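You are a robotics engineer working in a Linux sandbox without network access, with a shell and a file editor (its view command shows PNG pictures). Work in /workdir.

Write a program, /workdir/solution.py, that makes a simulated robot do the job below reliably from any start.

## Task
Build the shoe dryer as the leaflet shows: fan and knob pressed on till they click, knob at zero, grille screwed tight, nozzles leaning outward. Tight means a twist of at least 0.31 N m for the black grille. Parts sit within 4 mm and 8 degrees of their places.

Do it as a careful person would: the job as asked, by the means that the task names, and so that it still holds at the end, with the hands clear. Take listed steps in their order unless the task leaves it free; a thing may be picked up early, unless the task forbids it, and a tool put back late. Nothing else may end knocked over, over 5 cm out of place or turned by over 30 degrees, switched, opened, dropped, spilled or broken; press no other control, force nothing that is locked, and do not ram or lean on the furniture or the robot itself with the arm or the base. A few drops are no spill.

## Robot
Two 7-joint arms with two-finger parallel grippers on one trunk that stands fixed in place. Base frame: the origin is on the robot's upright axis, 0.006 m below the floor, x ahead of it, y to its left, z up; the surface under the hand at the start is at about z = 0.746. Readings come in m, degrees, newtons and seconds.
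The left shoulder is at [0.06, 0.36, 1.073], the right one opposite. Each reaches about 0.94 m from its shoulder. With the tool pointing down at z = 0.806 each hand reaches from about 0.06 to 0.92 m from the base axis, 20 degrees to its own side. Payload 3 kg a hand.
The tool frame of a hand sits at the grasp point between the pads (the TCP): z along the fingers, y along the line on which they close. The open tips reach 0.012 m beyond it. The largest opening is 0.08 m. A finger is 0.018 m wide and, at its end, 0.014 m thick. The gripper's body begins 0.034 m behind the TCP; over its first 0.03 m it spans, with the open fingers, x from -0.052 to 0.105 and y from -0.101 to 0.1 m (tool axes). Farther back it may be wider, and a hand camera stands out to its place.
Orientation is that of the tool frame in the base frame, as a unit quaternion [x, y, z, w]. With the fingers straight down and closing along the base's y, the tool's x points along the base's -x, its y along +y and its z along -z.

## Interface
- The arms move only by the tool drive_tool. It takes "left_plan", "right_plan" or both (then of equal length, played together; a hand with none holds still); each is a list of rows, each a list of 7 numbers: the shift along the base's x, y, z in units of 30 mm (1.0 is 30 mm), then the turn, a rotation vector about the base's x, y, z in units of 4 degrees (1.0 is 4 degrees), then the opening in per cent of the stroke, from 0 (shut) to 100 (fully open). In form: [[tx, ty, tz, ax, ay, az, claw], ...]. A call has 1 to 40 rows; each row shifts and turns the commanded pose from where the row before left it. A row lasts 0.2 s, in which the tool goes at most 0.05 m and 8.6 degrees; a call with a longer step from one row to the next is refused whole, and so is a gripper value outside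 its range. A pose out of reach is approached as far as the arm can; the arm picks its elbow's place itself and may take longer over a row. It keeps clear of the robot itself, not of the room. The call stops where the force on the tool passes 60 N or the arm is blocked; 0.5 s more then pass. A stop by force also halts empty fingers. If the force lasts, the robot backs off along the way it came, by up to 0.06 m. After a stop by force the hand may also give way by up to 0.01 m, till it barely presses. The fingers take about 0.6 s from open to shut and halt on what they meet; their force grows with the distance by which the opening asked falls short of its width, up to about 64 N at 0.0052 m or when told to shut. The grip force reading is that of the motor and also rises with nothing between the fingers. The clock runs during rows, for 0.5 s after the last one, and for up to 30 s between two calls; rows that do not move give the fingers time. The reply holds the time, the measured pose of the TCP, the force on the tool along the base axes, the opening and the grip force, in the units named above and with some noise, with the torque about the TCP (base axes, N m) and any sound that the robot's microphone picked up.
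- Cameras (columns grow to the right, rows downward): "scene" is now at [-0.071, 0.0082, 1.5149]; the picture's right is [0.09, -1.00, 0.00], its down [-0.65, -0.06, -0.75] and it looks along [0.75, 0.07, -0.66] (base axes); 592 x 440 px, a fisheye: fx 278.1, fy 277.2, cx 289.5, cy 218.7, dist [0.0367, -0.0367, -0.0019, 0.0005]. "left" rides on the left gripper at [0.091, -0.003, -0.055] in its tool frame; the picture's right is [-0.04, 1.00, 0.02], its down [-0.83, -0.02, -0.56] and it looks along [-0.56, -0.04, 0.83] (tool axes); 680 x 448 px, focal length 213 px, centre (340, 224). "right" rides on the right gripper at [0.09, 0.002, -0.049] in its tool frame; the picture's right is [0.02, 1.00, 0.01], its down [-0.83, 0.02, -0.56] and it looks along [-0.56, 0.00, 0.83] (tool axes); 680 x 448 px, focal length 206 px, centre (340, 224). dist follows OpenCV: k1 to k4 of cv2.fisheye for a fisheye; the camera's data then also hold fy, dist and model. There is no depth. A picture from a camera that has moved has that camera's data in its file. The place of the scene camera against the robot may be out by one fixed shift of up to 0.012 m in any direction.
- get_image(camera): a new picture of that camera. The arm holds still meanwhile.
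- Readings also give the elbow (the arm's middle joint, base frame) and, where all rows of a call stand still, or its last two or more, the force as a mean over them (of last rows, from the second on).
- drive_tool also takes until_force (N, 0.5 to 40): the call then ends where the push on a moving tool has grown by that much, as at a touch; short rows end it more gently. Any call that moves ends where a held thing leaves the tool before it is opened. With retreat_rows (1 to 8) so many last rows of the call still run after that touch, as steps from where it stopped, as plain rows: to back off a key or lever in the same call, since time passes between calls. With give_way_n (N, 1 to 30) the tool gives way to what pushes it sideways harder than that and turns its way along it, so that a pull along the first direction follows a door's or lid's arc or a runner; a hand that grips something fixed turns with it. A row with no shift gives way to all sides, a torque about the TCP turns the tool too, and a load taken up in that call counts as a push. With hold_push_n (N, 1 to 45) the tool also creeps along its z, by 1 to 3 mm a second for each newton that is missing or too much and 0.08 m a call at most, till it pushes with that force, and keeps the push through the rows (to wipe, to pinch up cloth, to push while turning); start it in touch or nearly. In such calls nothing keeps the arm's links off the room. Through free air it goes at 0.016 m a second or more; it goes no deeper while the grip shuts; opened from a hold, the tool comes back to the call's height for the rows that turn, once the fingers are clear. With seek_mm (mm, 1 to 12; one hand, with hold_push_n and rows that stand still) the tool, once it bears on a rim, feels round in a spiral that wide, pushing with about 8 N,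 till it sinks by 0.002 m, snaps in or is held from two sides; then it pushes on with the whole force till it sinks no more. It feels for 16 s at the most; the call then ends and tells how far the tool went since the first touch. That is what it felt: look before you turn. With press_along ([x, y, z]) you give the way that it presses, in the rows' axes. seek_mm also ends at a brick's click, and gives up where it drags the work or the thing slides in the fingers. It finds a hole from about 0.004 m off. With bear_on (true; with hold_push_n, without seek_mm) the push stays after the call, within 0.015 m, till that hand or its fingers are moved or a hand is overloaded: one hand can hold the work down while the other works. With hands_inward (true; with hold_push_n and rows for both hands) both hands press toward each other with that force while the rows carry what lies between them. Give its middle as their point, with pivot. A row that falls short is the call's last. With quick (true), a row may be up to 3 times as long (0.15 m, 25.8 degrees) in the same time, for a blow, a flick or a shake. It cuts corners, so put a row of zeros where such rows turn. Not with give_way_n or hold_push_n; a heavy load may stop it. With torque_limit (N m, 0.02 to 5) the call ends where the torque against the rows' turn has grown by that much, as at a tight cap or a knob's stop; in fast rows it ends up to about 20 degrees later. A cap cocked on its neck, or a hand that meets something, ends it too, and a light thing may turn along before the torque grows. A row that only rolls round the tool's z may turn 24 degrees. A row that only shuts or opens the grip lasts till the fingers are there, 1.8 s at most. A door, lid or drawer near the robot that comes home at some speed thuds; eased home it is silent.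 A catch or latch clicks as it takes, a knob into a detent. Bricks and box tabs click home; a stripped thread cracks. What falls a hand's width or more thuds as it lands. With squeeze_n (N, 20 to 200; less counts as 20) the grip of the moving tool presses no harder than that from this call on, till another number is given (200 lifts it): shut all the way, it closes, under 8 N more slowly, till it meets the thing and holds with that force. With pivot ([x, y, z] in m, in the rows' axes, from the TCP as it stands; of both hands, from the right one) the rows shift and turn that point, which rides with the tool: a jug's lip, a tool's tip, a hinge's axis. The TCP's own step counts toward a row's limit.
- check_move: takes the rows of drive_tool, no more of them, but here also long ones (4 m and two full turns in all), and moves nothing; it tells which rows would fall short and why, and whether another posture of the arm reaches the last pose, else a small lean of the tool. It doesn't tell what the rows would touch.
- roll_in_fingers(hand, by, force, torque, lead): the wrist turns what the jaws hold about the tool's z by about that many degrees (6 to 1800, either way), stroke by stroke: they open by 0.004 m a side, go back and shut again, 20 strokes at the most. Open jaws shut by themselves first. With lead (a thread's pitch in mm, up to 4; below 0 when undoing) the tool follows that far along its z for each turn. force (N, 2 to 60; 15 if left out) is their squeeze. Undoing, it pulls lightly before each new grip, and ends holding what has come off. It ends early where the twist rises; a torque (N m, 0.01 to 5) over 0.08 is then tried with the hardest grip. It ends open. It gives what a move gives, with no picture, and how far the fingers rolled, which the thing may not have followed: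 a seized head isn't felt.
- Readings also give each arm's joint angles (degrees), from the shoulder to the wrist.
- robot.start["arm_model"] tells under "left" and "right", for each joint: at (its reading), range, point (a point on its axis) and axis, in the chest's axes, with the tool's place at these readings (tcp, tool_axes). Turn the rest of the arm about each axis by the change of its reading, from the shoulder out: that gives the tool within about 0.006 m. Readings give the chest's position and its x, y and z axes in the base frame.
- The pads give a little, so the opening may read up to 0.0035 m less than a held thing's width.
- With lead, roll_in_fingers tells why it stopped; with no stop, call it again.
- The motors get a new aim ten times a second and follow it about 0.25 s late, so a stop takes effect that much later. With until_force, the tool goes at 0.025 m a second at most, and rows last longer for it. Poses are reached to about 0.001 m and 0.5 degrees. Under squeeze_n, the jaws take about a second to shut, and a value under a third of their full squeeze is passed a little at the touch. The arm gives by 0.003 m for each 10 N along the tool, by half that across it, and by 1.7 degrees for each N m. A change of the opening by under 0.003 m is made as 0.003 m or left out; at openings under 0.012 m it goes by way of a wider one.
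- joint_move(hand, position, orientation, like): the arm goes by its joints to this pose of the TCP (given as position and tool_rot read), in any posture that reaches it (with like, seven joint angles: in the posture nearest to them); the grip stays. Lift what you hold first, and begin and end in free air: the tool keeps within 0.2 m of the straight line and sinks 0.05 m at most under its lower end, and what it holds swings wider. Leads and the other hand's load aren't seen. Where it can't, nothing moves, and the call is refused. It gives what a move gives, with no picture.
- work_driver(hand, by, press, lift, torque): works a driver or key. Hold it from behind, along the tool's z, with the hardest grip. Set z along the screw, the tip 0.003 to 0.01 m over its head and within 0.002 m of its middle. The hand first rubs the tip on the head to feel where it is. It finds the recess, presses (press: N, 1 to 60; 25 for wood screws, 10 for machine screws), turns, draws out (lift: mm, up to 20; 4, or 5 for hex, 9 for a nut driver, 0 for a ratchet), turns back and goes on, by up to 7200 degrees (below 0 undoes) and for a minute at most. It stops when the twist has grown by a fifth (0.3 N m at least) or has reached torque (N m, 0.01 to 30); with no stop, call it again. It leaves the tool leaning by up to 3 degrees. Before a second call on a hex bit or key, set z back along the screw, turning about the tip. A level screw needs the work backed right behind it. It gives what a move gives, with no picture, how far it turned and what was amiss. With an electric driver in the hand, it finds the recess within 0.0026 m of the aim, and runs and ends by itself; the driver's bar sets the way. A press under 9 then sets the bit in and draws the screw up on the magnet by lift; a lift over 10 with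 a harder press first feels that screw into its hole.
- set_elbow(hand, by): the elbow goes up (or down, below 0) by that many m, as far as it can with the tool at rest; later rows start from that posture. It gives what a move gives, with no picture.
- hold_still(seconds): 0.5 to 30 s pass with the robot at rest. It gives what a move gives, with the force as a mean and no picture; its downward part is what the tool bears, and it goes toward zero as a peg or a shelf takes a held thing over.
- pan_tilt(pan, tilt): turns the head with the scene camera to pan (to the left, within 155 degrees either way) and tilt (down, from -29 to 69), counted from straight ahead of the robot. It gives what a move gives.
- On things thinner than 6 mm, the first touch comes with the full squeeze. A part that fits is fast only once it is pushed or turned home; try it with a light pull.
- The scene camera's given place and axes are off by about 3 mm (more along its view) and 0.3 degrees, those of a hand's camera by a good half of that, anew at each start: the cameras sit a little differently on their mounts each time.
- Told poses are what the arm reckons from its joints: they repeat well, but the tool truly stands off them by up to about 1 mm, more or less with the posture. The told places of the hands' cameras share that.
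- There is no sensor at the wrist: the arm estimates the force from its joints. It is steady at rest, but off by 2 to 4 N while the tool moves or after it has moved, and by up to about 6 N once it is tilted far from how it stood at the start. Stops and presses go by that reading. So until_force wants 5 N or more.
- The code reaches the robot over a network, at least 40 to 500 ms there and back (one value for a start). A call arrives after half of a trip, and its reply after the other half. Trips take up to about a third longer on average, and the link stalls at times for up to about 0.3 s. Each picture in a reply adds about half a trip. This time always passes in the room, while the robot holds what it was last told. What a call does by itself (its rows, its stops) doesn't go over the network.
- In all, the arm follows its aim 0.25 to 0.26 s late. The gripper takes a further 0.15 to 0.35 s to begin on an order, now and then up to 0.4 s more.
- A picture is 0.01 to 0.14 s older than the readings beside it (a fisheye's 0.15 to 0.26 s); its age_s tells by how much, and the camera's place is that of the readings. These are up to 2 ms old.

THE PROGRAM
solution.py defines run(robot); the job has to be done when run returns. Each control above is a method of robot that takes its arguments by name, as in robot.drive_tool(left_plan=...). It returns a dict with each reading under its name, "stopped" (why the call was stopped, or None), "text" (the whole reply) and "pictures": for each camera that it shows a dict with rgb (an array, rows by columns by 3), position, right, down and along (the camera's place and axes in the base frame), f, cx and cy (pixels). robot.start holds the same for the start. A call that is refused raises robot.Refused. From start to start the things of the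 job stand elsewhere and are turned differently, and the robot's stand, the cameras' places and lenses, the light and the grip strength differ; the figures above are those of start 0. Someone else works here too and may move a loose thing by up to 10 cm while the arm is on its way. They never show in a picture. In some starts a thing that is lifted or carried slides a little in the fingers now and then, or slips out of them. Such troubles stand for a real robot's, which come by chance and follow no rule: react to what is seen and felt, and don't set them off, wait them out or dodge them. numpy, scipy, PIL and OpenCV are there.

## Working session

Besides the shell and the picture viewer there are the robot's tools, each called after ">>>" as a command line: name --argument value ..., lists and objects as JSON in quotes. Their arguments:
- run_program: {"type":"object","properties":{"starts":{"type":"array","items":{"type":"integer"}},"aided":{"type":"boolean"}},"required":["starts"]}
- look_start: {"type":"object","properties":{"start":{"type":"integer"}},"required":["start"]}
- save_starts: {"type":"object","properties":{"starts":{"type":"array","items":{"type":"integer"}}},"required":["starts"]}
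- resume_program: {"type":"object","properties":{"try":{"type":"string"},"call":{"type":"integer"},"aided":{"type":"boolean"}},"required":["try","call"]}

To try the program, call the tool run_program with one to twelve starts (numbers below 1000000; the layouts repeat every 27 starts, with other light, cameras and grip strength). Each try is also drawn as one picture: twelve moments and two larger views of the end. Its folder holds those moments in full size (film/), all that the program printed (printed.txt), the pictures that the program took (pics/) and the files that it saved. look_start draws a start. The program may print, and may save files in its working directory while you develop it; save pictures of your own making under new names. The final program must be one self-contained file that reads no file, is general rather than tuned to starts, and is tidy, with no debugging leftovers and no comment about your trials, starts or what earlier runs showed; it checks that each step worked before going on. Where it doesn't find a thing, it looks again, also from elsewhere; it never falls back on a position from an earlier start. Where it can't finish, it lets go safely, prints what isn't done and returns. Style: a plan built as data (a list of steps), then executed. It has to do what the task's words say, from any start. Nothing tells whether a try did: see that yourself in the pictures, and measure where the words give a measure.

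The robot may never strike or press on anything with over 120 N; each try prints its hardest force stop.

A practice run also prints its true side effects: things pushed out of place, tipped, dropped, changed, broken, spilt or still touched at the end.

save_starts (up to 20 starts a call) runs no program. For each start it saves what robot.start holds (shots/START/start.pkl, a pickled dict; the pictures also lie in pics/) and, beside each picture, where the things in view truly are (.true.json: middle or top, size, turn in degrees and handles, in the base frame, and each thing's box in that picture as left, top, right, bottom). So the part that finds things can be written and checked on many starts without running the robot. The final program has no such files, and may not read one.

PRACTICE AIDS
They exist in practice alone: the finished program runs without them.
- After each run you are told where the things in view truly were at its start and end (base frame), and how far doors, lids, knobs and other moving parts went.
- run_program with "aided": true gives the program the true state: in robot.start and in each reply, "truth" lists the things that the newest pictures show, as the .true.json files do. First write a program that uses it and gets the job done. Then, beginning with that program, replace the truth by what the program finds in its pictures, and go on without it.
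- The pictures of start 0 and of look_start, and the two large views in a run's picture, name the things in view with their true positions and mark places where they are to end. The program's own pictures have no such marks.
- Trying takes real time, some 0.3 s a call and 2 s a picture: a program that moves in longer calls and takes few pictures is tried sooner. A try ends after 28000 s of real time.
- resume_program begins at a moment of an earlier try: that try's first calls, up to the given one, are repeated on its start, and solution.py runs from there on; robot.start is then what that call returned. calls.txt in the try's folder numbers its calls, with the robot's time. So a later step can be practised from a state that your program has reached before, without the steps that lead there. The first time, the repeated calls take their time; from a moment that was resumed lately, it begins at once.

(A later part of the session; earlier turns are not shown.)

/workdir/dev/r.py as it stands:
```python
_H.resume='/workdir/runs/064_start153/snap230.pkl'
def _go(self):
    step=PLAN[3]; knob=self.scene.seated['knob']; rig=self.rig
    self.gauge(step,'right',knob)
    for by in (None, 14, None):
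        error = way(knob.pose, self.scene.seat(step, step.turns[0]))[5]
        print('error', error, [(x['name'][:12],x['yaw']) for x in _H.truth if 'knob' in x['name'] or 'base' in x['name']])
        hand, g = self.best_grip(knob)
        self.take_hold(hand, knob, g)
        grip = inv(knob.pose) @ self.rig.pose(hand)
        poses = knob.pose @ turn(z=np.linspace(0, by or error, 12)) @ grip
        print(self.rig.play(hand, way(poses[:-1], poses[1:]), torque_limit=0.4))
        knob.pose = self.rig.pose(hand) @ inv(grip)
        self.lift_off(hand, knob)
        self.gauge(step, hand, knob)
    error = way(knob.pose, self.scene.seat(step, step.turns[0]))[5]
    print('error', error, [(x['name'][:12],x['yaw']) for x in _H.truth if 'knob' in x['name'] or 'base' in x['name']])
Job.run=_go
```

```bash
cd /workdir; ls; df -h . | tail -1; md5sum solution.py; wc -l src/*.py; cat dev/build.sh; cat dev/rs.sh; cat dev/lg.sh
```

```text
dev
pics
runs
shots
solution.py
solution_069.py
src
src_bak_058
src_bak_062
src_bak_063
src_bak_066
src_bak_067
src_bak_069
src_bak_077
start0
view
/dev/vda        252G   53G   29G  65% /
70c03d9edc8245a593a00eee70cd35bd  solution.py
   317 src/p1.py
   380 src/p2.py
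   292 src/p3.py
   996 src/p4.py
  1985 total
#!/bin/sh
cd /workdir; cat src/p[0-9].py > dev/main.py
if [ "$1" = final ]; then cp dev/main.py solution.py; elif [ -n "$1" ]; then cat dev/main.py dev/hook.py > solution.py; [ "$1" != hook ] && cat dev/$1.py >> solution.py; fi; true
#!/bin/bash
# rs.sh RUN_START CALL [max setbacks]
cat > /workdir/dev/r.py <<F
_H.resume='/workdir/runs/${1/_/_start}/snap$2.pkl'
_pr = Job.prepare; _cnt = [0]
def _prep(self, step, setbacks):
    _cnt[0] += setbacks > 0
    if _cnt[0] > ${3:-0}: raise SystemExit
    _pr(self, step, setbacks)
Job.prepare = _prep
F
/workdir/dev/build.sh r
#!/bin/bash
# lg.sh RUN_START FROM TO [grep -v pattern]
d=$(ls -d /workdir/runs/${1/_/_start} | tail -1)
awk -v a=$2 -v b=$3 '/^ +[0-9]+ /{n=$1} n>=a&&n<=b' $d/log.txt | grep -Ev "${4:-ZZZ}" | sed -E 's/ +/ /g; s/\[ /[/g; s/ \]/]/g; s/stopped in row ([0-9]+) \((right|left) hand\): /STOP\1 /; s/the force on the tool changed by as much as was asked.*/force/' | cut -c1-${W:-190}
```

```bash
cd /workdir; sed -n 1,380p src/p4.py
```

```text
# ----------------------------------------------------------------------------------------------------- the robot

LEANT, STRUCK, SHORT = "the arm touched something", "passed its limit", "out of reach"
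DROPPED = "the part has left the fingers"


class Rig:
    """The robot's controls in terms of poses."""

    def __init__(self, robot):
        self.robot, self.reading = robot, robot.start
        self.mounts = {hand: np.eye(4) for hand in HANDS}
        self.asked = {hand: self.opening(hand) for hand in HANDS}
        self.aim = {hand: self.pose(hand) for hand in HANDS}  # the commanded pose, which the measured one wavers about
        self.idle = {hand: np.zeros(3) for hand in HANDS}     # what the force reads without a touch
        self.clicked = False

    def call(self, control, **arguments):
        try:
            reply = getattr(self.robot, control)(**arguments)
        except self.robot.Refused as refusal:
            raise Setback(f"{control} was refused: {refusal}") from refusal
        self.reading = {**self.reading, **reply}
        heard = reply["text"].partition("heard:")[2].partition("\n")[0]
        self.clicked |= "snap" in heard or "click" in heard
        return reply

    def pose(self, hand):
        return tool_pose(self.reading, hand)

    def height(self, hand, pose):
        """How far the tool stands above a pose."""
        return self.pose(hand)[2, 3] - pose[2, 3]

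    def opening(self, hand):
        return self.reading[hand + "_gripper_width"] * 1000

    def force(self, hand):
        return np.array(self.reading[hand + "_contact_force"])

    def look(self, hand):
        return View(hand, self.call("get_image", camera=hand)["pictures"][hand], self.reading, self.mounts)

    def play(self, hand, changes, **options):
        """Drives the tool by rows of shifts and turns. Returns why it was stopped or fell short, if it did."""
        claw = float(min(100, self.asked[hand] / 0.8))
        rows = [[*map(float, change / np.repeat((30, 4), 3)), claw] for change in changes]
        for first in range(0, len(rows), 40):
            reply = self.call("drive_tool", **{hand + "_plan": rows[first:first + 40]}, **options)
            lag = way(self.pose(hand), reduce(nudged, changes[first:first + 40], self.aim[hand]))
            self.aim[hand] = nudged(self.pose(hand), 0.75 * lag * (not reply["stopped"] and norm(lag) < 2))
            if "left the tool" in reply["text"]:
                self.call("hold_still", seconds=1)
                if not self.asked[hand] and self.opening(hand) < 5:
                    raise Setback(DROPPED)
            if "leant on" in reply["text"]:
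                return LEANT
            if reply["stopped"] or (SHORT in reply["text"] and norm(lag) > 5):
                return reply["stopped"] or SHORT
        return None

    def drive(self, hand, *poses, pace=40, **options):
        """Drives the tool through the poses at so many mm a row."""
        poses = np.array([self.aim[hand], *poses])
        legs = way(poses[:-1], poses[1:])
        times = np.cumsum([0, *np.maximum(norm(legs[:, :3], axis=1) / pace, norm(legs[:, 3:], axis=1) / 8) + 1e-6])
        at = np.interp(np.linspace(0, times[-1], int(times[-1]) + 2), times, np.arange(len(poses)))
        leg = np.minimum(at.astype(int), len(legs) - 1)
        stops = nudged(poses[leg], legs[leg] * (at - leg)[:, None])
        return self.play(hand, way(stops[:-1], stops[1:]), **options)

    def reach(self, hand, pose, pace=20, within=1.1):
        """Goes straight to a pose through free air, and makes up for what the arm falls short of it."""
        for tried in range(3):
            miss = way(self.pose(hand), pose)
            if norm(miss * np.repeat((1, 1.5), 3)) < within:
                return
            if tried and -self.force(hand) @ miss[:3] > 12 * norm(miss[:3]):
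                raise Setback(f"the {hand} hand has met something")
            stopped = self.drive(hand, pose, pace=pace)
            if stopped == LEANT or stopped and norm(way(self.pose(hand), pose)) > 4 + within:
                raise Setback(f"the {hand} arm stopped: {stopped}")

    def lower(self, hand, pose, force=6):
        """Goes down to a pose till the tool touches something. Returns how far above the pose it stands."""
        self.idle[hand] = self.force(hand)
        if self.drive(hand, pose, pace=5, until_force=force) == LEANT:
            raise Setback(LEANT)
        return self.height(hand, pose)

    def weigh(self, hand):
        """The mean force on the tool at rest."""
        self.call("hold_still", seconds=1)
        return self.force(hand)

    def push(self, hand, force, rows=3, **options):
        force = float(force + self.idle[hand][2])
        return self.play(hand, np.zeros((rows, 6)), hold_push_n=force, press_along=[0, 0, -1], **options)

    def twist(self, hand, by, torque):
        """Turns clockwise under a push. Returns whether the torque ended the turn."""
        rows = np.tile((0, 0, 0, 0, 0, -1.6), (int(by / 1.6) + 1, 1))
        return "torque" in (self.play(hand, rows, hold_push_n=20, torque_limit=torque) or "")

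    def bear(self, hand, force):
        """Goes from a touch to a push of so many newtons straight down, or back to a touch. Returns the change asked for."""
        total = np.zeros(6)
        for _ in range(6):
            excess = self.force(hand) - self.idle[hand] - (0, 0, force)
            if norm(excess) < 3 or (not force and excess[2] < 2):
                break
            change = np.append(np.clip(excess * (0.08, 0.08, 0.26), -5, 12), (0, 0, 0))
            self.play(hand, [change])
            total += change
        return total

    def grip(self, hand, opening):
        self.asked[hand] = opening
        self.play(hand, np.zeros((1, 6)))

    def raise_elbow(self, hand):
        """Swings the elbow back up if it has strayed to a side."""
        top = links(hand, posture(hand, self.pose(hand))[0])[0][:3, 3]
        stray = top - np.multiply(self.reading[hand + "_elbow"], 1000)
        if norm(stray) > 70 and stray[2] > 10:
            self.call("set_elbow", hand=hand, by=float(stray[2] / 1000))

    def straighten(self, hand, pose):
        """Goes by the joints to a pose close by, with the elbow right on top."""
        self.call("joint_move", hand=hand, position=(pose[:3, 3] / 1000).tolist(),
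                  orientation=Rotation.from_matrix(pose[:3, :3]).as_quat().tolist(),
                  like=np.insert(posture(hand, pose)[0], 2, 0).tolist())
        self.aim[hand] = self.pose(hand)

    def travel(self, hand, goal, terrain, load=(), within=2):
        """Goes up, over the terrain and down to the goal. load: points of what the hand holds, in the tool frame."""
        points = np.concatenate([finger_points(self.opening(hand)), finger_points(self.asked[hand]), BODY_POINTS, *load])
        path = terrain.path(hand, self.pose(hand), goal, points, bool(load))
        if terrain.headroom(moved(self.pose(hand), points), 24) < 10:
            self.drive(hand, path[0], pace=25)
        for stretch in np.array_split(path, len(path) // 14 + 1):
            stopped = self.drive(hand, *stretch)
            self.raise_elbow(hand)
            if stopped and norm(way(self.pose(hand), stretch[-1])) > 15:
                raise Setback(f"the {hand} arm stopped: {stopped}")
        self.reach(hand, within_reach(hand, goal), pace=30, within=within)


# -------------------------------------------------------------------------------------------- what is on the table

BOARD = 8    # the thickness of the boards that most parts stand on
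SURE = 0.33  # the likeness from which a thing counts as seen
# Where a hand looks at first: from the base ahead and to its own side, the tool's turn and tilt, and its distance.
SURVEY = ((0, 30, 70, 15, 230), (-20, 0, -20, -25, 230), (0, 60, -125, 0, 220),
          (20, 330, -85, 12, 290), (20, 330, 0, 15, 290), (40, 330, 60, 0, 280))


class Scene:
    """Finds the base, the leaflet and the parts, and keeps track of them."""

    def __init__(self, rig):
        self.rig, self.base, self.leaflet = rig, None, None
        self.table = 741.0
        self.home = np.eye(4)  # under the base as it was found, with x along that of its axes which leads ahead
        self.shapes, self.loose, self.seated = {}, [], {}
        self.bumps = []      # where the fingers have met something that was not seen
        self.astray = False  # whether the base has left its place, so that the dryer may stand anywhere

    def things(self, *without):
        return [t for t in (self.base, self.leaflet, *self.loose, *self.seated.values()) if t and t not in without]

    def terrain(self, *without, plus=(), level=None):
        level = max(thing.top for thing in self.things()) if self.astray else level or self.table
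        return Terrain([*self.things(*without), *plus], level, self.bumps, self.home)

    def seat(self, step, about=0):
        return self.base.pose @ shift(*np.multiply(step.seat, self.base.shape.scale)) @ turn(z=about)

    def seats(self, step):
        """All the poses in which the step's part sits as the leaflet shows."""
        shape, seats = self.shapes[step.kind], self.seat(step, step.turns)
        return np.concatenate([seats, seats @ shape.about_middle(turn(*OVERTURNED))]) if shape.kind.reversible else seats

    def carriers(self, step):
        """The base and any part that the step's part goes onto, which is taken to stand square till a picture tells."""
        found = [self.base]
        for below in PLAN:
            if below.name == step.onto:
                part = self.seated[below.name]
                part.pose = min(self.seats(below), key=lambda seat: norm(way(seat, part.pose)))
                found.append(part)
        return found

    def free_places(self, parts, aside):
        """Poses in which such parts rest on the bare table in front of the base, about so far to either side."""
        shape, rests = parts[0].shape, []
        for pose in [*turn(*np.transpose(shape.kind.rests[:3] + (OVERTURNED,) * shape.kind.reversible)),
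                     *(shift(*-part.pose[:3, 3]) @ part.pose for part in map(levelled, parts) if not propped(part))]:
            rests += [pose] * all(angle(pose[2], rest[2]) > 15 for rest in rests)
        turned = (turn(z=np.arange(0, 360, 30))[:, None] @ rests).reshape(-1, 4, 4) @ shift(*-shape.middle)
        turned = shift(z=self.table - moved(turned, shape.corners)[..., 2].min(1)) @ turned
        spots = lattice(range(-300, -200, 30), range(-180, 181, 30), 0)
        cost = abs(abs(spots[:, 1]) - aside) + 3 * np.maximum(abs(spots[:, 1]) + spots[:, 0] + 120, 0)
        spots = moved(self.home, spots) * (1, 1, 0)
        taken = np.concatenate([moved(t.pose, t.shape.skin[:500]) for t in self.things()] + self.bumps) * (1, 1, 0)
        cost += 600 * ramp(cKDTree(taken).query(spots)[0], 140, 30) ** 2 + 0.2 * abs(spots[:, 1])
        return (shift(*spots[np.argsort(cost)[:2]].T)[:, None] @ turned).reshape(-1, 4, 4)

    def missing(self):
        wanted = [step.kind for step in PLAN if step.name not in self.seated]
        return [kind for kind in KINDS for _ in range(wanted.count(kind) - sum(t.shape.name == kind for t in self.loose))]

    def fly(self, hand, pose):
        """Takes an empty hand to a pose, high enough for things that have not been found if the arm can rise so far."""
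        try:
            self.rig.travel(hand, pose, self.terrain(level=self.table + 150), within=15)
        except Setback as setback:
            if SHORT not in str(setback) or not self.shapes:
                raise
            self.rig.travel(hand, pose, self.terrain(), within=15)

    def park(self, hand):
        pose = parked(hand, self.home)
        if norm(way(self.rig.pose(hand), pose)) > 30:
            self.fly(hand, pose @ turn(z=posture(hand, self.rig.pose(hand))[0][5] - posture(hand, pose)[0][5]))
            self.rig.straighten(hand, pose)

    def look_at(self, hand, x, y, about, tilt, distance):
        """A picture of a spot on the table from as near to the given viewpoint as the hand can get."""
        self.park(OTHER[hand])
        inward, up, turned = lattice(np.linspace(-0.6, 0.6, 49), range(0, 200, 20), (-40, -20, 0, 20, 40)).T
        spots = (x, y) + np.outer(inward, shoulder(hand)[:2] - (x, y))
        poses = shift(*spots.T, self.table + up) @ turn(z=about + turned) @ turn(y=180 - tilt) @ shift(z=-distance)
        (joints, strain), terrain = posture(hand, poses), self.terrain()
        points = moved(poses, np.concatenate([finger_points(80)[::4], BODY_POINTS]))
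        clearance = np.minimum(terrain.headroom(points, 60), terrain.arm_headroom(hand, joints))
        free = (clearance > 30) & terrain.has_room(hand, joints) & (poses[:, 0, 3] > 340)
        cost = np.where(free, strain + 15 * abs(inward) + 0.02 * up + 0.05 * abs(turned), np.inf)
        if cost.min() < np.inf:
            self.rig.asked[hand] = 80
            self.fly(hand, poses[cost.argmin()])
        return self.rig.look(hand)

    def plausible(self, thing):
        """Whether a thing can be there: the leaflet behind the base, a part on the table or the base and clear of the leaflet."""
        if thing.shape.name in ("base", "leaflet"):
            return not self.base or moved(inv(thing.pose), self.base.middle)[0, 0] < -130

        def within(pose, middle, reach):
            return (abs(moved(inv(pose), thing.middle)[0, :2] - middle) < reach).all()

        high = thing.foot > self.table + 30
        return (within(self.home, (-35, 0), (415, 650)) and within(self.base.pose, 0, 130 if high else 95) == high
                and not (self.leaflet and within(self.leaflet.pose, (210, 0), (200, 225))))

    def search(self, shape, views, area, levels, spread=(3, 3, 3, 4, 4, 10), anyhow=False, rounds=3):
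        """The thing of this shape, not yet known, that the views show best; None if they show none."""
        known, found = self.things(), [(0, None)]
        for count in range(rounds + 2 * anyhow):
            if max(score for score, _ in found) < 1.6 * SURE:
                guesses = list(filter(self.plausible, sightings(shape, views, known, area, levels, count >= rounds)))
                fits = [recognise(guess, views, known, spread) for guess in guesses[:10 if count == 1 else 4]]
                found += [(score, thing) for score, thing in fits if self.plausible(thing)]
        score, thing = max(found, key=lambda pair: pair[0])
        return thing if score > SURE * (0.7 if shape.name == "base" else 1) else None

    def find_leaflet(self, views):
        (x, y, _), before, self.leaflet = self.base.middle, self.leaflet, None
        self.leaflet = self.search(Shape("leaflet", 1), views, ((x + 100, x + 550), (y - 500, y + 700)), [self.table + 7],
                                   (14, 14, 2, 0.3, 0.3, 4), rounds=6) or before

    def overview(self):
        """Finds the base and the leaflet roughly, from high above the near side of the table."""
        for hand in HANDS:
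            self.rig.drive(hand, shift(z=max(0, 1100 - self.rig.pose(hand)[2, 3])) @ self.rig.pose(hand))
        for ahead, aside in ((480, 220), (540, 300), (430, 170), (520, 180)):
            for hand in HANDS:
                self.fly(hand, shift(ahead, aside * SIDE[hand], 1130) @ turn(y=168))
            views, self.base, self.leaflet = [self.rig.look(hand) for hand in HANDS], None, None
            base = self.search(Shape("base", 0.96), views, ((350, 1000), (-500, 600)), [self.table], (8, 8, 6, 0, 0, 8))
            if base:
                self.base = measured_anew(base, views)
                self.table = self.base.pose[2, 3]
                self.find_leaflet(views)
            if self.leaflet:
                return
        if not self.base:
            raise Setback("the base is not to be seen")

    def survey(self):
        """Looks over the whole table, measures the base and the cameras, and finds the parts."""
        self.loose = []
        self.overview()
        x, y, _ = self.base.middle
        self.home = max(self.base.pose @ turn(z=(0, 90, 180, 270)), key=lambda pose: pose[0, 0])
        views = [self.look_at(hand, x + ahead, y + aside * SIDE[hand], about * SIDE[hand], tilt, distance)
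                 for hand in HANDS for ahead, aside, about, tilt, distance in SURVEY]
        self.base = calibrate(as_marked(measured_anew(self.base, views), views, [], lambda twin: 0), views, [])
        above = [view for view in views if abs(view.tool[1, 3] - y) < 180]
        if any((likeness(self.base, [view], []) or 1) < 0.15 for view in above):
            raise Setback("the pictures do not agree on the base")
        self.shapes = {kind: Shape(kind, self.base.shape.scale) for kind in KINDS}
        self.table = self.base.pose[2, 3]
        self.find_leaflet(views)
        self.find_missing(views, ((x - 350, x + 400), (y - 650, y + 650)))
        self.base = calibrate(self.base, views, self.loose)
        self.table = self.base.pose[2, 3]

    def find_missing(self, views, area, anyhow=False):
        """Adds the parts that the views show; anyhow: also those that lie askew or on the base."""
        levels = [self.table, self.table + BOARD, self.table + 60 * self.base.shape.scale][:2 + anyhow]
        for kind in self.missing():
            thing = self.search(self.shapes[kind], views, area, levels, anyhow=anyhow)
            if thing:
                self.loose.append(thing)

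    def look_around(self, spot, step=None, anyhow=False, hand=None):
        """Looks at a spot from three sides and brings up to date what is known of the things around it."""
        x, y = spot[:2]
        hand = hand or ("left" if y > 0 else "right")
        views = [self.look_at(hand, x, y, about * SIDE[hand], 12, RANDOM.uniform(210, 280))
                 for about in RANDOM.uniform(-105, -65) + np.array([0, 75, 150])]
        for thing in self.things(self.leaflet):
            distance = norm(thing.middle[:2] - (x, y))
            least = SURE * (0.55 if thing not in self.loose else 1.6 if distance < 20 else 0.9)
            if distance < 200 and not self.follow(thing, views, [], least):
                self.lose(thing, views)
        if step and step.kind in self.missing() and norm(self.seat(step)[:2, 3] - (x, y)) < 140:
            self.find_seated(step, views)
        self.find_missing(views, ((x - 250, x + 250), (y - 250, y + 250)), anyhow)

    def lose(self, thing, views):
        """Forgets a part that is gone. The base is looked for nearby."""
        if thing is self.base:
            (x, y, _), seated = thing.middle, self.seated
            self.base, self.seated = None, {}
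            found = self.search(thing.shape, views, ((x - 200, x + 200), (y - 200, y + 200)), [thing.foot], (8, 8, 1, 0, 0, 8))
            self.base, self.seated = thing, seated
            if found:
                self.put(thing, found.pose)
        elif thing.shape.name not in ("fan", "filter", "grille") or "grille" not in self.seated:
            self.loose = [t for t in self.loose if t is not thing]
            self.seated = {name: t for name, t in self.seated.items() if t is not thing}

    def find_seated(self, step, views):
        """Takes the step's part as seated if the views show it in its seat."""
        guess = Thing(self.shapes[step.kind], self.seat(step, step.turns[0]))
        score, thing = recognise(guess, views, self.things(), (1, 1, 3, 1, 1, 5))
        if score > SURE and norm(thing.middle[:2] - guess.middle[:2]) < 4:
            self.seated.setdefault(step.name, thing)

    def put(self, thing, pose):
        if thing is self.base:
            self.astray = False
            for seated in self.seated.values():
                seated.pose = pose @ inv(thing.pose) @ seated.pose
        thing.pose = pose

    def follow(self, thing, views, held, least):
        """Corrects the pose of a thing by a little. False where the views don't show it there."""
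        others, anchor = [*self.things(thing), *held], None
        if thing is self.base:
            spread = (3, 3, 0.3, 0.01, 0.01, 2)
        elif thing in self.loose:
            spread = (2.5, 2.5, 0.6, 0.3, 0.3, 4)
        else:
            spread, anchor = (0.4, 0.4, 2, 0.6, 0.6, 2), thing.pose @ shift(z=thing.shape.middle[2] * (1 - thing.pose[2, 2]))
        again = fit(thing, views, others, spread, anchor)
        score = likeness(again, views, others, coloured=0.5 * (thing in self.loose or thing.foot > self.base.top))
        if score is not None and score > least:
            self.put(thing, again.pose)
        return score is None or score > least


# ------------------------------------------------------------------------------------------------------- the job

STROKE = 80  # of a rake
```

```bash
cd /workdir; sed -n 380,730p src/p4.py
```

```text
class Job:
    """Carries out the steps of the plan."""

    def __init__(self, robot):
        self.rig = Rig(robot)
        self.scene = Scene(self.rig)
        self.grips, self.done, self.setbacks = {}, set(), dict.fromkeys(PLAN, 0)
        self.holder = None   # the hand that holds a part
        self.held = None     # that part, with its pose in the tool frame
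        self.picked = None   # the same part as it stood before
        self.concern = None  # the spot to look at after a setback
        self.aside = []      # the things that have been put out of the way, each with the action
        self.unseen = []     # the kinds of part that the last search did not find
        self.sunk = 0        # how far the thread has drawn its part down

    def run(self):
        for step in iter(self.next_step, None):
            try:
                self.prepare(step, self.setbacks[step])
                if step is self.next_step():
                    self.carry_out(step)
            except Setback as setback:
                print(f"{step.name}: {setback}")
                self.scene.astray |= STRUCK in str(setback) and bool(self.scene.shapes)
                self.setbacks[step] += 1
                if self.setbacks[step] > 11:
                    return

    def next_step(self):
        self.done &= set(self.scene.seated)
        return next((step for step in PLAN if step.name not in self.done), None)

    def find_base(self):
        """Looks for a base that has left its place, while a hand that holds a part waits aside."""
        scene = self.scene
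        if scene.astray and self.held:
            self.carry(parked(self.holder, scene.home) @ self.held.pose)
        for _ in range(3):
            if scene.astray:
                scene.look_around(scene.base.middle, hand=OTHER.get(self.holder))
        scene.astray = False

    def withdraw(self):
        for action in (self.find_base, self.let_go, *(lambda hand=hand: self.scene.park(hand) for hand in HANDS)):
            try:
                action()
            except Setback as setback:
                print(f"withdrawing: {setback}")

    def prepare(self, step, setbacks):
        """Frees the hands and makes sure that the parts are known."""
        scene, concern = self.scene, self.concern
        if setbacks:
            self.withdraw()
            self.find_base()
            self.let_go()
        if not scene.shapes:
            scene.survey()
        if concern is not None:
            scene.look_around(concern, step, anyhow=setbacks > 0)
        self.concern = None
        for ahead, aside in ((0, 0), (0, -300), (0, 300), (-200, -200), (-200, 200), (150, -450), (0, 500)):
            at_hand = step.name in scene.seated or any(thing.shape.name == step.kind for thing in scene.loose)
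            if at_hand and scene.missing() in ([], self.unseen):
                break
            scene.look_around(moved(scene.home, (ahead, aside, 0))[0], step, anyhow=True)
        self.unseen = scene.missing()

    def carry_out(self, step):
        for _ in range(8):
            if step.name not in self.scene.seated:
                part, moves = self.route(step)
                for move in moves:
                    getattr(self, move.action)(step, move, part)
        if step.name not in self.scene.seated:
            raise Setback("the part was set down too often")
        getattr(self, step.finish)(step, self.scene.seated[step.name])
        self.done.add(step.name)
        self.concern, self.rig.clicked = None, False
        if not self.next_step():
            self.scene.look_around(self.scene.base.middle)

    # Choosing the moves

    def grips_of(self, shape):
        if shape.name not in self.grips:
            self.grips[shape.name] = Grips(shape)
        return self.grips[shape.name]

    def pick_costs(self, parts, *without):
        terrains = (self.scene.terrain(part, *without, level=min(part.foot, self.scene.table + BOARD)) for part in parts)
        return np.concatenate([self.grips_of(p.shape).costs([p.pose], t, from_above) for p, t in zip(parts, terrains)])

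    def in_the_way(self, parts, further=True):
        """Yields the things that bar the most open grip on any of these parts, and then those that hem them in."""
        scene = self.scene
        near = [t for t in (*scene.loose, scene.base) if t not in parts and min(norm(t.middle - p.middle) for p in parts) < 350]
        free = self.pick_costs(parts, *near)
        bars = [np.isinf(self.pick_costs(parts, *(t for t in near if t is not thing))) for thing in near]
        best = np.argmin(free + sum(bar * (8 if t in (scene.base, *dict(self.aside)) else 4) for t, bar in zip(near, bars)))
        barring = [thing for thing, bar in zip(near, bars) if bar.flat[best] and free.flat[best] < np.inf]
        yield from barring
        for thing in barring if further else ():
            yield from self.in_the_way([thing], further=False)

    def forethought(self, step):
        """Yields the things that have to be moved while the dryer is still low."""
        scene, to_come = self.scene, [s for s in PLAN if s.name not in self.scene.seated]
        parts = [Thing(scene.shapes[s.kind], scene.seat(s, s.turns[0])) for s in to_come]
        bare, built = scene.terrain(*scene.loose), scene.terrain(*scene.loose, plus=parts)
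        if any(Router(self.grips_of(p.shape), "insert", [p.pose], bare).cost.min() > 3 for s, p in zip(to_come, parts) if s.onto):
            yield scene.base
        for part in scene.loose if parts[to_come.index(step)].top > scene.base.top + 50 else ():
            now, later = (self.grips_of(part.shape).costs([part.pose], terrain, from_above).min() for terrain in (bare, built))
            if later >= max(4, now + 1) and self.setbacks[step] < 5:
                yield part
                yield from self.in_the_way([part])

    def route(self, step):
        """The thing to take next for this step and the moves to make with it."""
        scene, shape = self.scene, self.scene.shapes[step.kind]
        parts = [thing for thing in scene.loose if thing.shape is shape]
        if not parts:
            raise Setback("the part is not to be seen")
        for found in filter(None, map(self.way_aside, self.forethought(step))):
            return found
        router = Router(self.grips_of(shape), "insert", scene.seats(step), scene.terrain())
        turns = Rotation.random(400, random_state=RANDOM).as_rotvec(degrees=True)
        heights = np.linspace(scene.table + 210, max(scene.table + 210, *(t.top + 90 for t in scene.things())), len(turns))
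        in_air = shift(450, np.clip(scene.home[1, 3] / 2, -50, 120), heights) @ turn(*turns.T) @ shift(*-shape.middle)
        on_table = scene.free_places(parts, 0)
        return router.route(parts, self.pick_costs(parts), on_table, in_air) or self.make_room(parts)

    def make_room(self, parts):
        scene, away = self.scene, -np.sign(parts[0].middle[1])
        beside = norm(parts[0].middle - scene.base.middle) < 280
        for thing in [*self.in_the_way(parts), *parts] + [scene.base] * int(beside):
            found = self.way_aside(thing, away)
            if found:
                return found
        self.concern, self.aside, scene.bumps = parts[0].middle, [], []
        scene.loose.remove(parts[0])
        raise Setback("no hand can bring the part to its seat")

    def way_aside(self, thing, side=0):
        """What to take hold of and the moves that bring a thing toward the free front of the table, if there are any."""
        is_base = thing is self.scene.base
        found = self.by_sliding(side) if is_base else self.by_carrying(thing) or self.by_dragging(thing)
        if not found or self.aside.count((thing, found[1][-1].action)) > 1 + 2 * abs(side) * is_base:
            return None
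        self.aside.append((thing, found[1][-1].action))
        return found

    def by_sliding(self, side):
        """The base is drawn forward, and a little to the given side, by a socket or by a duct that stands in one."""
        scene, base = self.scene, self.scene.base
        ahead, aside, _ = moved(inv(scene.home), base.middle)[0]
        handles = [base, *(thing for thing in scene.seated.values() if thing.shape.kind.reversible)]
        costs = [self.pick_costs([t])[0] + self.grips_of(t.shape).askew + (t.top - base.top) / 20 for t in handles]
        handle, total = min(zip(handles, costs), key=lambda pair: pair[1].min())
        h, g = np.unravel_index(total.argmin(), total.shape)
        for across in (35 * side * (side * aside < 50), 0):
            slide = scene.home @ shift(-45, across) @ inv(scene.home)
            free = Terrain(scene.loose, scene.table).headroom(moved(slide @ base.pose, base.shape.skin), 2) >= 0
            if free and ahead > -65 - 60 * abs(side) and total.min() < np.inf:
                return handle, [Move("draw", HANDS[h], g, slide @ handle.pose)]
        return None

    def in_one_grip(self, part, action, places, terrain):
        router = Router(self.grips_of(part.shape), action, places, terrain)
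        total = self.pick_costs([part])[0] + router.cost
        h, g = np.unravel_index(total.argmin(), total.shape)
        return (part, [Move("pick", HANDS[h], g, part.pose), *router.chain[h, g]]) if total.min() < np.inf else None

    def by_carrying(self, part):
        return self.in_one_grip(part, "set_down", self.scene.free_places([part], 150), self.scene.terrain())

    def by_dragging(self, part):
        """The drag after which a part is easiest to take, be it with the things around it or once they are gone."""
        scene, tools = self.scene, pokes(part)
        if part.top > scene.table + 62 or self.pick_costs([part]).min() < np.inf:
            return None
        terrains = scene.terrain(part, level=part.foot), scene.terrain(*scene.things(scene.leaflet), level=part.foot)
        offsets = np.concatenate([np.zeros((1, 3)), *(circle(length, 0, 16) for length in (30, 50, 70, 100))])
        swept = moved(part.pose, part.shape.skin[:300]) + np.multiply.outer((0.25, 0.5, 0.75, 1), offsets[:, None])
        offsets = offsets[(terrains[0].headroom(swept, 2).min(0) > -3) | ~offsets.any(1)]
        picks = [self.grips_of(part.shape).costs(shift(*offsets.T) @ part.pose, t, from_above).min((1, 2)) for t in terrains]
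        costs = np.minimum(picks, 12).sum(0) + norm(offsets, axis=1) / 100
        for offset in offsets[np.argsort(costs)[:(costs < costs[0]).sum()]]:
            total = 5 * tools[:, 2, 2] + [sum(terrains[0].cost(hand, at, np.zeros(len(at))) for at in (tools, shift(*offset) @ tools))
                                          for hand in HANDS]
            if total.min() < np.inf:
                h, g = np.unravel_index(total.argmin(), total.shape)
                return part, [Move("drag", HANDS[h], g, shift(*offset) @ part.pose)]
        return self.by_raking(part)

    def by_raking(self, part):
        """A part beyond reach is drawn in with the far end of a long one."""
        scene, outward = self.scene, min((part.middle - shoulder(hand) for hand in HANDS), key=norm)
        rakes = [thing for thing in scene.loose if thing.top > scene.table + 90 and thing is not part]
        heading = turn(z=np.degrees(np.arctan2(outward[1], outward[0])))
        beyond, lean, about = lattice((35, 50, 65, 95), (30, 45, 60), range(0, 360, 90)).T
        poses = shift(*part.middle) @ heading @ shift(beyond) @ turn(y=-lean) @ turn(z=about)
        terrain = scene.terrain(plus=[Thing(thing.shape, shift(*STROKE * share * heading[:3, 0]) @ thing.pose)
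                                      for thing in scene.things(part, scene.leaflet) for share in (0.33, 0.67, 1)])
        for rake in sorted(rakes, key=lambda thing: -thing.top) if norm(outward) > 900 else ():
            skins = moved(poses, rake.shape.skin[:600])
            rise = 4 - terrain.headroom(skins, 6)
            places = (shift(z=rise) @ poses)[skins[..., 2].min(1) + rise < part.top - 12]
            found = len(places) and self.in_one_grip(rake, "rake", places, terrain)
            if found:
                return found
        return None

    def best_grip(self, part):
        """The hand and the grip with which to work on a part where it is."""
        grips = self.grips_of(part.shape)
        total = self.pick_costs([part])[0] + grips.askew + grips.poorness
        if total.min() == np.inf:
            raise Setback("no hand gets at the part")
        h, g = np.unravel_index(total.argmin(), total.shape)
        return HANDS[h], g

    # Keeping an eye on things

    @property
    def carried(self):
        return Thing(self.held.shape, self.rig.pose(self.holder) @ self.held.pose)

    @property
    def least(self):
        """The likeness wanted of a close picture. It sinks for a step that keeps failing, as it may in deep shadow."""
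        return SURE * (0.55 - 0.35 * ramp(self.setbacks[self.next_step()], 1, 5))

    def check_hold(self):
        self.concern = self.carried.middle
        if self.rig.opening(self.holder) < 5:
            self.holder = self.held = None
            raise Setback(DROPPED)

    def follow_held(self, view, strained=False):
        """Measures how the part sits in the fingers. strained: it has borne a load and may well have slid."""
        self.check_hold()
        part, tool, others = self.carried, self.rig.pose(self.holder), self.scene.things()
        steady = fit(part, [view], others, (0.3, 0.7, 0.2, 0.3, 0.1, 0.7), tool)
        slid, sunk = (fit(Thing(part.shape, raised(tool, -drop) @ self.held.pose), [view], others, (3, 0.7, 4, 1, 6, 1.5), tool)
                      for drop in (0, 14))
        scores = [likeness(thing, [view], others, coloured=0) or SURE for thing in (steady, slid, sunk)]
        if scores[2] > scores[1] + 0.06:
            slid, scores[1] = sunk, scores[2]
        spots = [view.pixel(moved(view.inward @ thing.pose, part.shape.core)) for thing in (steady, slid)]
        if max(scores) < 0.9 * self.least:
            raise Setback("the part does not sit in the fingers as it should")
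        has_slid = scores[1] > scores[0] + 0.06 and np.percentile(norm(spots[1] - spots[0], axis=1), 80) > 3 * (not strained)
        part = slid if has_slid else steady
        try:
            self.check_marks(part, view, others)
        finally:
            self.held.pose = inv(tool) @ part.pose

    def check_marks(self, part, view, others):
        before, part.pose = part.pose, as_marked(part, [view], others, lambda twin: 0.04 * (twin is part)).pose
        if norm(way(before, part.pose)[3:]) > 22:
            self.concern = None
            raise Setback(f"the {part.shape.name} is turned another way than it seemed")

    def watch(self, hand, *things):
        """Takes a picture and follows the held part and these things in it."""
        view = self.rig.look(hand)
        if self.held:
            self.follow_held(view)
        for thing in things:
            self.concern = thing.middle
            if not self.scene.follow(thing, [view], [self.carried] if self.held else [], self.least):
                self.scene.astray = thing is self.scene.base
                raise Setback(f"the {thing.shape.name} is not where it was")
            if thing in self.scene.loose:
                self.check_marks(thing, view, self.scene.things(thing))
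        return view

    # Handling a part

    def approach(self, hand, part, grip, opening):
        """Brings the open fingers down to a grip on the part. Returns by how much they have stopped short."""
        rig, scene = self.rig, self.scene
        watched = [scene.base] * (part in scene.seated.values()) + [part]
        self.concern = part.middle
        scene.park(OTHER[hand])
        rig.asked[hand] = opening
        rise = max(part.top - (part.pose @ grip)[2, 3], 0)
        rig.travel(hand, raised(part.pose @ grip, rise + 35), scene.terrain())
        self.watch(hand, *watched)
        rig.reach(hand, within_reach(hand, raised(part.pose @ grip, rise + 18)))
        for _ in range(2):
            short = rig.lower(hand, part.pose @ grip)
            if short < 2:
                break
        self.watch(hand, *watched)
        return short

    def close_on(self, hand, width):
        self.rig.grip(hand, 0)
        if not -5.5 < self.rig.opening(hand) - width < 3:
            self.rig.grip(hand, width + Grips.SLACK)
            raise Setback("the fingers did not close on the part")

    def take_hold(self, hand, part, g):
        rig, grips = self.rig, self.grips_of(part.shape)
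        try:
            short = self.approach(hand, part, grips.poses[g], grips.openings[g])
            tips = moved(rig.pose(hand), finger_points(rig.opening(hand)))
            if short > np.clip((part.top - tips[:, 2].min()) / 2.5, 4, 8):
                self.scene.bumps.append(tips[tips[:, 2] < tips[:, 2].min() + 3])
                raise Setback("the fingers met something on the way down")
            rig.reach(hand, shift(z=short + 0.5 if short > 1.5 else 0) @ part.pose @ grips.poses[g], pace=5)
            if short < 1.5:
                rig.idle[hand] = rig.weigh(hand)
            self.close_on(hand, grips.widths[g])
        except Setback as setback:
            if LEANT in str(setback):
                self.scene.bumps.append(self.scene.terrain().lowest_of_arm(hand, rig.pose(hand)))
            self.back_out(hand, part)
            raise

    def back_out(self, hand, part):
        height = part.top + 35 - self.rig.pose(hand)[2, 3]
        if height > 3:
            self.rig.drive(hand, within_reach(hand, raised(self.rig.pose(hand), height)), pace=12)

    def lift_off(self, hand, part):
        """Opens the fingers and lifts them off the part."""
        rig = self.rig
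        rig.bear(hand, 0)
        rig.grip(hand, rig.opening(hand) + Grips.SLACK + 1)
        self.back_out(hand, part)

    def release(self):
        """Leaves the held part where it is, and returns it."""
        self.rig.bear(self.holder, 0)
        hand, part = self.holder, self.held
        part.pose = self.carried.pose
        self.holder = self.held = None
        self.lift_off(hand, part)
        return part

    def carry(self, place):
        """Takes the held part to a pose in free air."""
        try:
            self.rig.travel(self.holder, place @ inv(self.held.pose), self.scene.terrain(),
```

```bash
cd /workdir; sed -n 730,1100p src/p4.py
```

```text
            self.rig.travel(self.holder, place @ inv(self.held.pose), self.scene.terrain(),
                            [moved(self.held.pose, self.held.shape.skin[:400])])
        finally:
            self.check_hold()

    def let_go(self):
        """Puts a part that is still held down on the table, in the way that takes the least tipping."""
        if not self.held:
            return
        self.check_hold()
        hand, places = self.holder, self.scene.free_places([self.picked], 0)
        tools = places @ inv(self.held.pose)
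        cost = self.scene.terrain().cost(hand, shift(z=3) @ tools, np.full(len(tools), self.rig.opening(hand) + Grips.SLACK))
        place = places[np.argmin(np.minimum(cost, 50) + 5 * tools[:, 2, 2])]
        self.carry(shift(z=30) @ place)
        self.rig.lower(hand, shift(z=-10) @ place @ inv(self.held.pose))
        self.scene.loose.append(self.release())
        self.scene.look_around(self.scene.loose[-1].middle, anyhow=True)

    # The moves

    def pick(self, step, move, part):
        rig, hand = self.rig, move.hand
        self.take_hold(hand, part, move.grip)
        self.scene.loose.remove(part)
        self.picked = Thing(part.shape, part.pose)
        on_peg = part.shape.kind.hollow and abs(part.pose[2, 2]) > 0.9 and part.foot > self.scene.table + BOARD / 2
        self.holder, self.held, part.pose = hand, part, inv(rig.pose(hand)) @ part.pose
        start = rig.pose(hand)
        if not self.lifts_alone(hand) and on_peg:
            self.work_off(hand, start)

    def lifts_alone(self, hand):
        """Lifts the held part by more than a peg's height. The weight and the wood grain tell if its board comes along."""
        rig, before = self.rig, self.watch(hand)
        rig.reach(hand, shift(z=17) @ rig.pose(hand), pace=6, within=3)
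        load, stays = (rig.idle[hand] - rig.weigh(hand))[2], ground_stays(self.picked, before, self.watch(hand))
        return load < 1.7 + 5 * stays

    def work_off(self, hand, start):
        """Rocks a part that sits tight on its peg slowly about its foot, so that the board's weight draws the peg out."""
        rig, foot, width = self.rig, shift(*self.picked.pose[:2, 3], self.picked.foot), self.rig.opening(hand)
        leans = shift(z=13) @ foot @ turn(*np.outer(self.picked.pose[:3, 0], (0, 5, -5, 0))) @ inv(foot) @ start
        board = self.scene.table + BOARD
        for count in range(1, 21):
            rig.reach(hand, leans[0], pace=6, within=3)
            rig.drive(hand, *leans, pace=0.5)
            slipping = rig.opening(hand) < width - 1.5
            if slipping or count % 5 == 0:
                alone = self.lifts_alone(hand)
                self.follow_held(rig.look(hand), strained=True)
                if alone and self.carried.foot > board + 18:
                    return
                if slipping or self.carried.foot < self.picked.foot + 23:
                    break
        back = shift(*(self.picked.pose - self.carried.pose)[:2, 3], min(0, board + 5 - self.carried.foot))
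        rig.drive(hand, back @ rig.pose(hand), pace=3, until_force=10)
        self.release()
        raise Setback("the part is not yet off its peg")

    def draw(self, step, move, handle):
        """Slides the base over the table."""
        rig, hand, base = self.rig, move.hand, self.scene.base
        self.take_hold(hand, handle, move.grip)
        start = rig.pose(hand)
        rig.drive(hand, move.place @ inv(handle.pose) @ start, pace=5, until_force=25)
        self.scene.put(base, shift(*(rig.pose(hand) - start)[:2, 3]) @ base.pose)
        self.lift_off(hand, handle)
        self.scene.look_around(base.middle)

    def drag(self, step, move, part):
        """Slides a part that can't be gripped over the table, under the shut fingertips, as long as they stay on it."""
        rig, hand = self.rig, move.hand
        self.approach(hand, part, inv(part.pose) @ shift(z=-4) @ pokes(part)[move.grip], 0)
        rig.push(hand, 8)
        stretch, level = shift(*(move.place - part.pose)[:2, 3] / 5), rig.pose(hand)[2, 3]
        for _ in range(5):
            rig.drive(hand, stretch @ rig.pose(hand), pace=3, hold_push_n=8, press_along=[0, 0, -1])
            if rig.pose(hand)[2, 3] < level - BOARD - 2:
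                break
            part.pose = stretch @ part.pose
        self.back_out(hand, part)
        self.scene.look_around(part.middle, anyhow=True)

    def rake(self, step, move, part):
        """Lowers the held part behind another one and draws it toward the shoulder."""
        rig, hand = self.rig, move.hand
        inward = (shoulder(hand) - move.place[:3, 3])[:2]
        self.carry(shift(z=40) @ move.place)
        self.watch(hand)
        rig.lower(hand, move.place @ inv(self.held.pose))
        rig.drive(hand, shift(*STROKE * inward / norm(inward)) @ rig.pose(hand), pace=3, until_force=15)
        self.let_go()
        self.scene.look_around(move.place[:2, 3] + STROKE * inward / norm(inward), anyhow=True)

    def set_down(self, step, move, part):
        rig, hand = self.rig, move.hand
        self.carry(shift(z=25) @ move.place)
        self.watch(hand)
        tool = move.place @ inv(self.held.pose)
        rig.reach(hand, shift(z=14) @ tool)
        rig.lower(hand, shift(z=-8) @ tool)
        self.scene.loose.append(self.release())
        part.pose = shift(z=part.foot - self.scene.table if part.foot > self.scene.table + 4 else 0) @ move.place
        expected = part.middle
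        self.watch(hand, part)
        if norm(part.middle - expected) > 4:
            self.scene.look_around(part.middle, anyhow=True)

    def hand_over(self, step, move, part):
        rig, giver, taker, grips = self.rig, self.holder, move.hand, self.grips_of(part.shape)
        grip = grips.poses[move.grip]
        self.scene.park(taker)
        self.carry(shift(y=120 * SIDE[giver]) @ move.place)
        self.watch(giver)
        rig.asked[taker] = grips.openings[move.grip] + 6
        rig.travel(taker, move.place @ grip @ shift(z=-50), self.scene.terrain())
        try:
            rig.reach(giver, move.place @ inv(self.held.pose))
            for back in (-25, 0):
                self.check_hold()
                seen = fit(self.carried, [rig.look(taker)], [], (1.5, 1.5, 1.5, 1, 1, 1))
                rig.reach(taker, seen.pose @ grip @ shift(z=back), pace=8)
            self.close_on(taker, grips.widths[move.grip])
            self.holder, part.pose = taker, inv(rig.pose(taker)) @ seen.pose
            rig.grip(giver, rig.opening(giver) + 16)
        finally:
            free = giver if self.holder == taker else taker
            rig.drive(free, rig.pose(free) @ shift(z=-55), pace=12)
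            for hand in (giver, taker):
                rig.drive(hand, shift(y=80 * SIDE[hand]) @ rig.pose(hand))
            self.scene.park(free)
        self.watch(taker)

    def insert(self, step, move, part):
        """Brings the part over its seat and lowers it in, with new tries close by where it stays on the rim."""
        rig, scene, hand = self.rig, self.scene, move.hand
        carrier = scene.carriers(step)[-1]
        local, depth = inv(carrier.pose) @ move.place, step.depth * part.shape.scale
        self.carry(shift(z=max(depth + 22, scene.base.top + 12 - scene.seat(step)[2, 3])) @ move.place)
        rig.clicked = False
        for attempt in range(30 if step.onto else 5):
            self.watch(hand, *scene.carriers(step))
            tool = shift(*RANDOM.normal(0, 0.8 * ramp(attempt, 1, 4), 2)) @ carrier.pose @ local @ inv(self.held.pose)
            rig.reach(hand, shift(z=depth + 5) @ tool, pace=10)
            if attempt:
                if self.goes_in(step, hand, tool, max(0.62 * depth, depth - 4)):
                    break
                rig.drive(hand, shift(z=depth + 5 - rig.height(hand, tool)) @ rig.pose(hand), pace=5, until_force=8)
        else:
            raise Setback("the part does not go in")
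        height = max(0, rig.height(hand, tool))
        scene.seated[step.name] = self.release()
        part.pose = shift(z=height) @ carrier.pose @ local
        self.gauge(step, hand, part)

    def goes_in(self, step, hand, tool, rim):
        """Lowers the tool to a pose. Returns whether the part has passed the rim without tipping in the fingers."""
        rig, axis = self.rig, self.held.pose[:3, 2]
        if rig.lower(hand, shift(z=-7) @ tool) - 7 > rim and not step.onto:
            rig.push(hand, 8, seek_mm=4)
            rig.bear(hand, 0)
        self.check_hold()
        if rig.height(hand, tool) < -5:
            raise Setback("the part meets no seat")
        for force in (12, 20, 30, None) if rig.height(hand, tool) < rim else ():
            if step.onto:
                self.follow_held(rig.look(hand), strained=True)
            if angle(axis, self.held.pose[:3, 2]) > 6:
                break
            if not force or step.finish != "rest" or rig.height(hand, tool) < (2.2 if step.onto else 1.3):
                return True
            rig.bear(hand, force)
        return False

    # Finishing a step

    def gauge(self, step, hand, part):
        """Sees how high a part stands in its seat."""
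        scene = self.scene
        view, others = self.watch(hand, scene.base), scene.things(part)
        heights = np.arange(0, step.depth, 1.5) + scene.seat(step)[2, 3] - part.foot
        part.pose = max(shift(z=heights) @ part.pose, key=lambda pose: (
            likeness(Thing(part.shape, pose), [view], others, coloured=0) or 0) - 0.001 * pose[2, 3])
        if not scene.follow(part, [view], [], self.least):
            raise Setback("the part is not in its seat")
        if step.kind == "knob":
            self.check_marks(part, view, others)

    def set_pointer(self, step, knob):
        """Turns the knob in its seat till it points as the leaflet shows."""
        for tries_left in (3, 2, 1, 0):
            error = way(knob.pose, self.scene.seat(step, step.turns[0]))[5]
            if abs(error) < 5.5 - tries_left:
                return
            if tries_left:
                hand, g = self.best_grip(knob)
                self.take_hold(hand, knob, g)
                grip = inv(knob.pose) @ self.rig.pose(hand)
                poses = knob.pose @ turn(z=np.linspace(0, error, 12)) @ grip
                self.rig.play(hand, way(poses[:-1], poses[1:]), torque_limit=0.4)
                knob.pose = self.rig.pose(hand) @ inv(grip)
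                self.lift_off(hand, knob)
                self.gauge(step, hand, knob)
        raise Setback("the knob does not point at zero")

    def rest(self, step, part):
        """Makes sure that the part is right down in its seat."""
        for force in (15, 30, 45, None):
            if part.foot - self.scene.seat(step)[2, 3] < 2.5:
                return
            if force:
                hand, g = self.best_grip(part)
                self.take_hold(hand, part, g)
                self.rig.bear(hand, force)
                self.lift_off(hand, part)
                self.gauge(step, hand, part)
        raise Setback("the part does not go right down")

    def click(self, step, part):
        """Presses on the part with shut fingers till it clicks."""
        rig, grips = self.rig, self.grips_of(part.shape)
        if rig.clicked:
            return
        hand, g = self.best_grip(part)
        tips = moved(grips.poses[g], finger_points(0.0))
        lowest = tips[tips[:, 2] < tips[:, 2].min() + 1].mean(0)
        self.approach(hand, part, shift(*2 * part.shape.middle - lowest - (0, 0, 1)) @ grips.poses[g], 0)
        pressed = sum((rig.bear(hand, force) for force in (15, 30, 42, 52) if not rig.clicked), np.zeros(6))
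        rig.play(hand, [-pressed / 3] * 3)
        self.lift_off(hand, part)
        if not rig.clicked:
            raise Setback("there was no click")
        self.gauge(step, hand, part)

    def click_at_zero(self, step, knob):
        for action in (self.set_pointer, self.click, self.set_pointer):
            action(step, knob)

    def screw(self, step, part):
        """Turns the part clockwise, as far as the wrist goes with each grip, till it is tight."""
        rig, grips = self.rig, self.grips_of(part.shape)
        straight = np.flatnonzero(grips.askew < 0.01)
        for _ in range(7):
            ways = [(LIMITS[hand][1, 5] - joints[5], hand, g) for hand in HANDS for g in straight
                    for joints, strain in [posture(hand, part.pose @ grips.poses[g])] if strain < np.inf]
            if not ways:
                raise Setback("no hand gets at the part")
            room, hand, g = max(ways, key=lambda w: w[0] + 200 * np.sign(SIDE[w[1]] * (part.middle[1] + 20)))
            self.take_hold(hand, part, g)
            rig.push(hand, 20)
            start = rig.pose(hand)
            tight = rig.twist(hand, min(room, 240), torque=0.55) and rig.twist(hand, 14, torque=0.35)
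            self.sunk += (start - rig.pose(hand))[2, 3]
            part.pose = rig.pose(hand) @ inv(start) @ part.pose
            self.lift_off(hand, part)
            if tight and self.sunk > 1.2:
                return
        raise Setback("the thread does not take")


def run(robot):
    job = Job(robot)
    job.run()
    job.withdraw()
    left = [step.name for step in PLAN if step.name not in job.done]
    print("Not done: " + ", ".join(left) if left else "The shoe dryer is built.")
```

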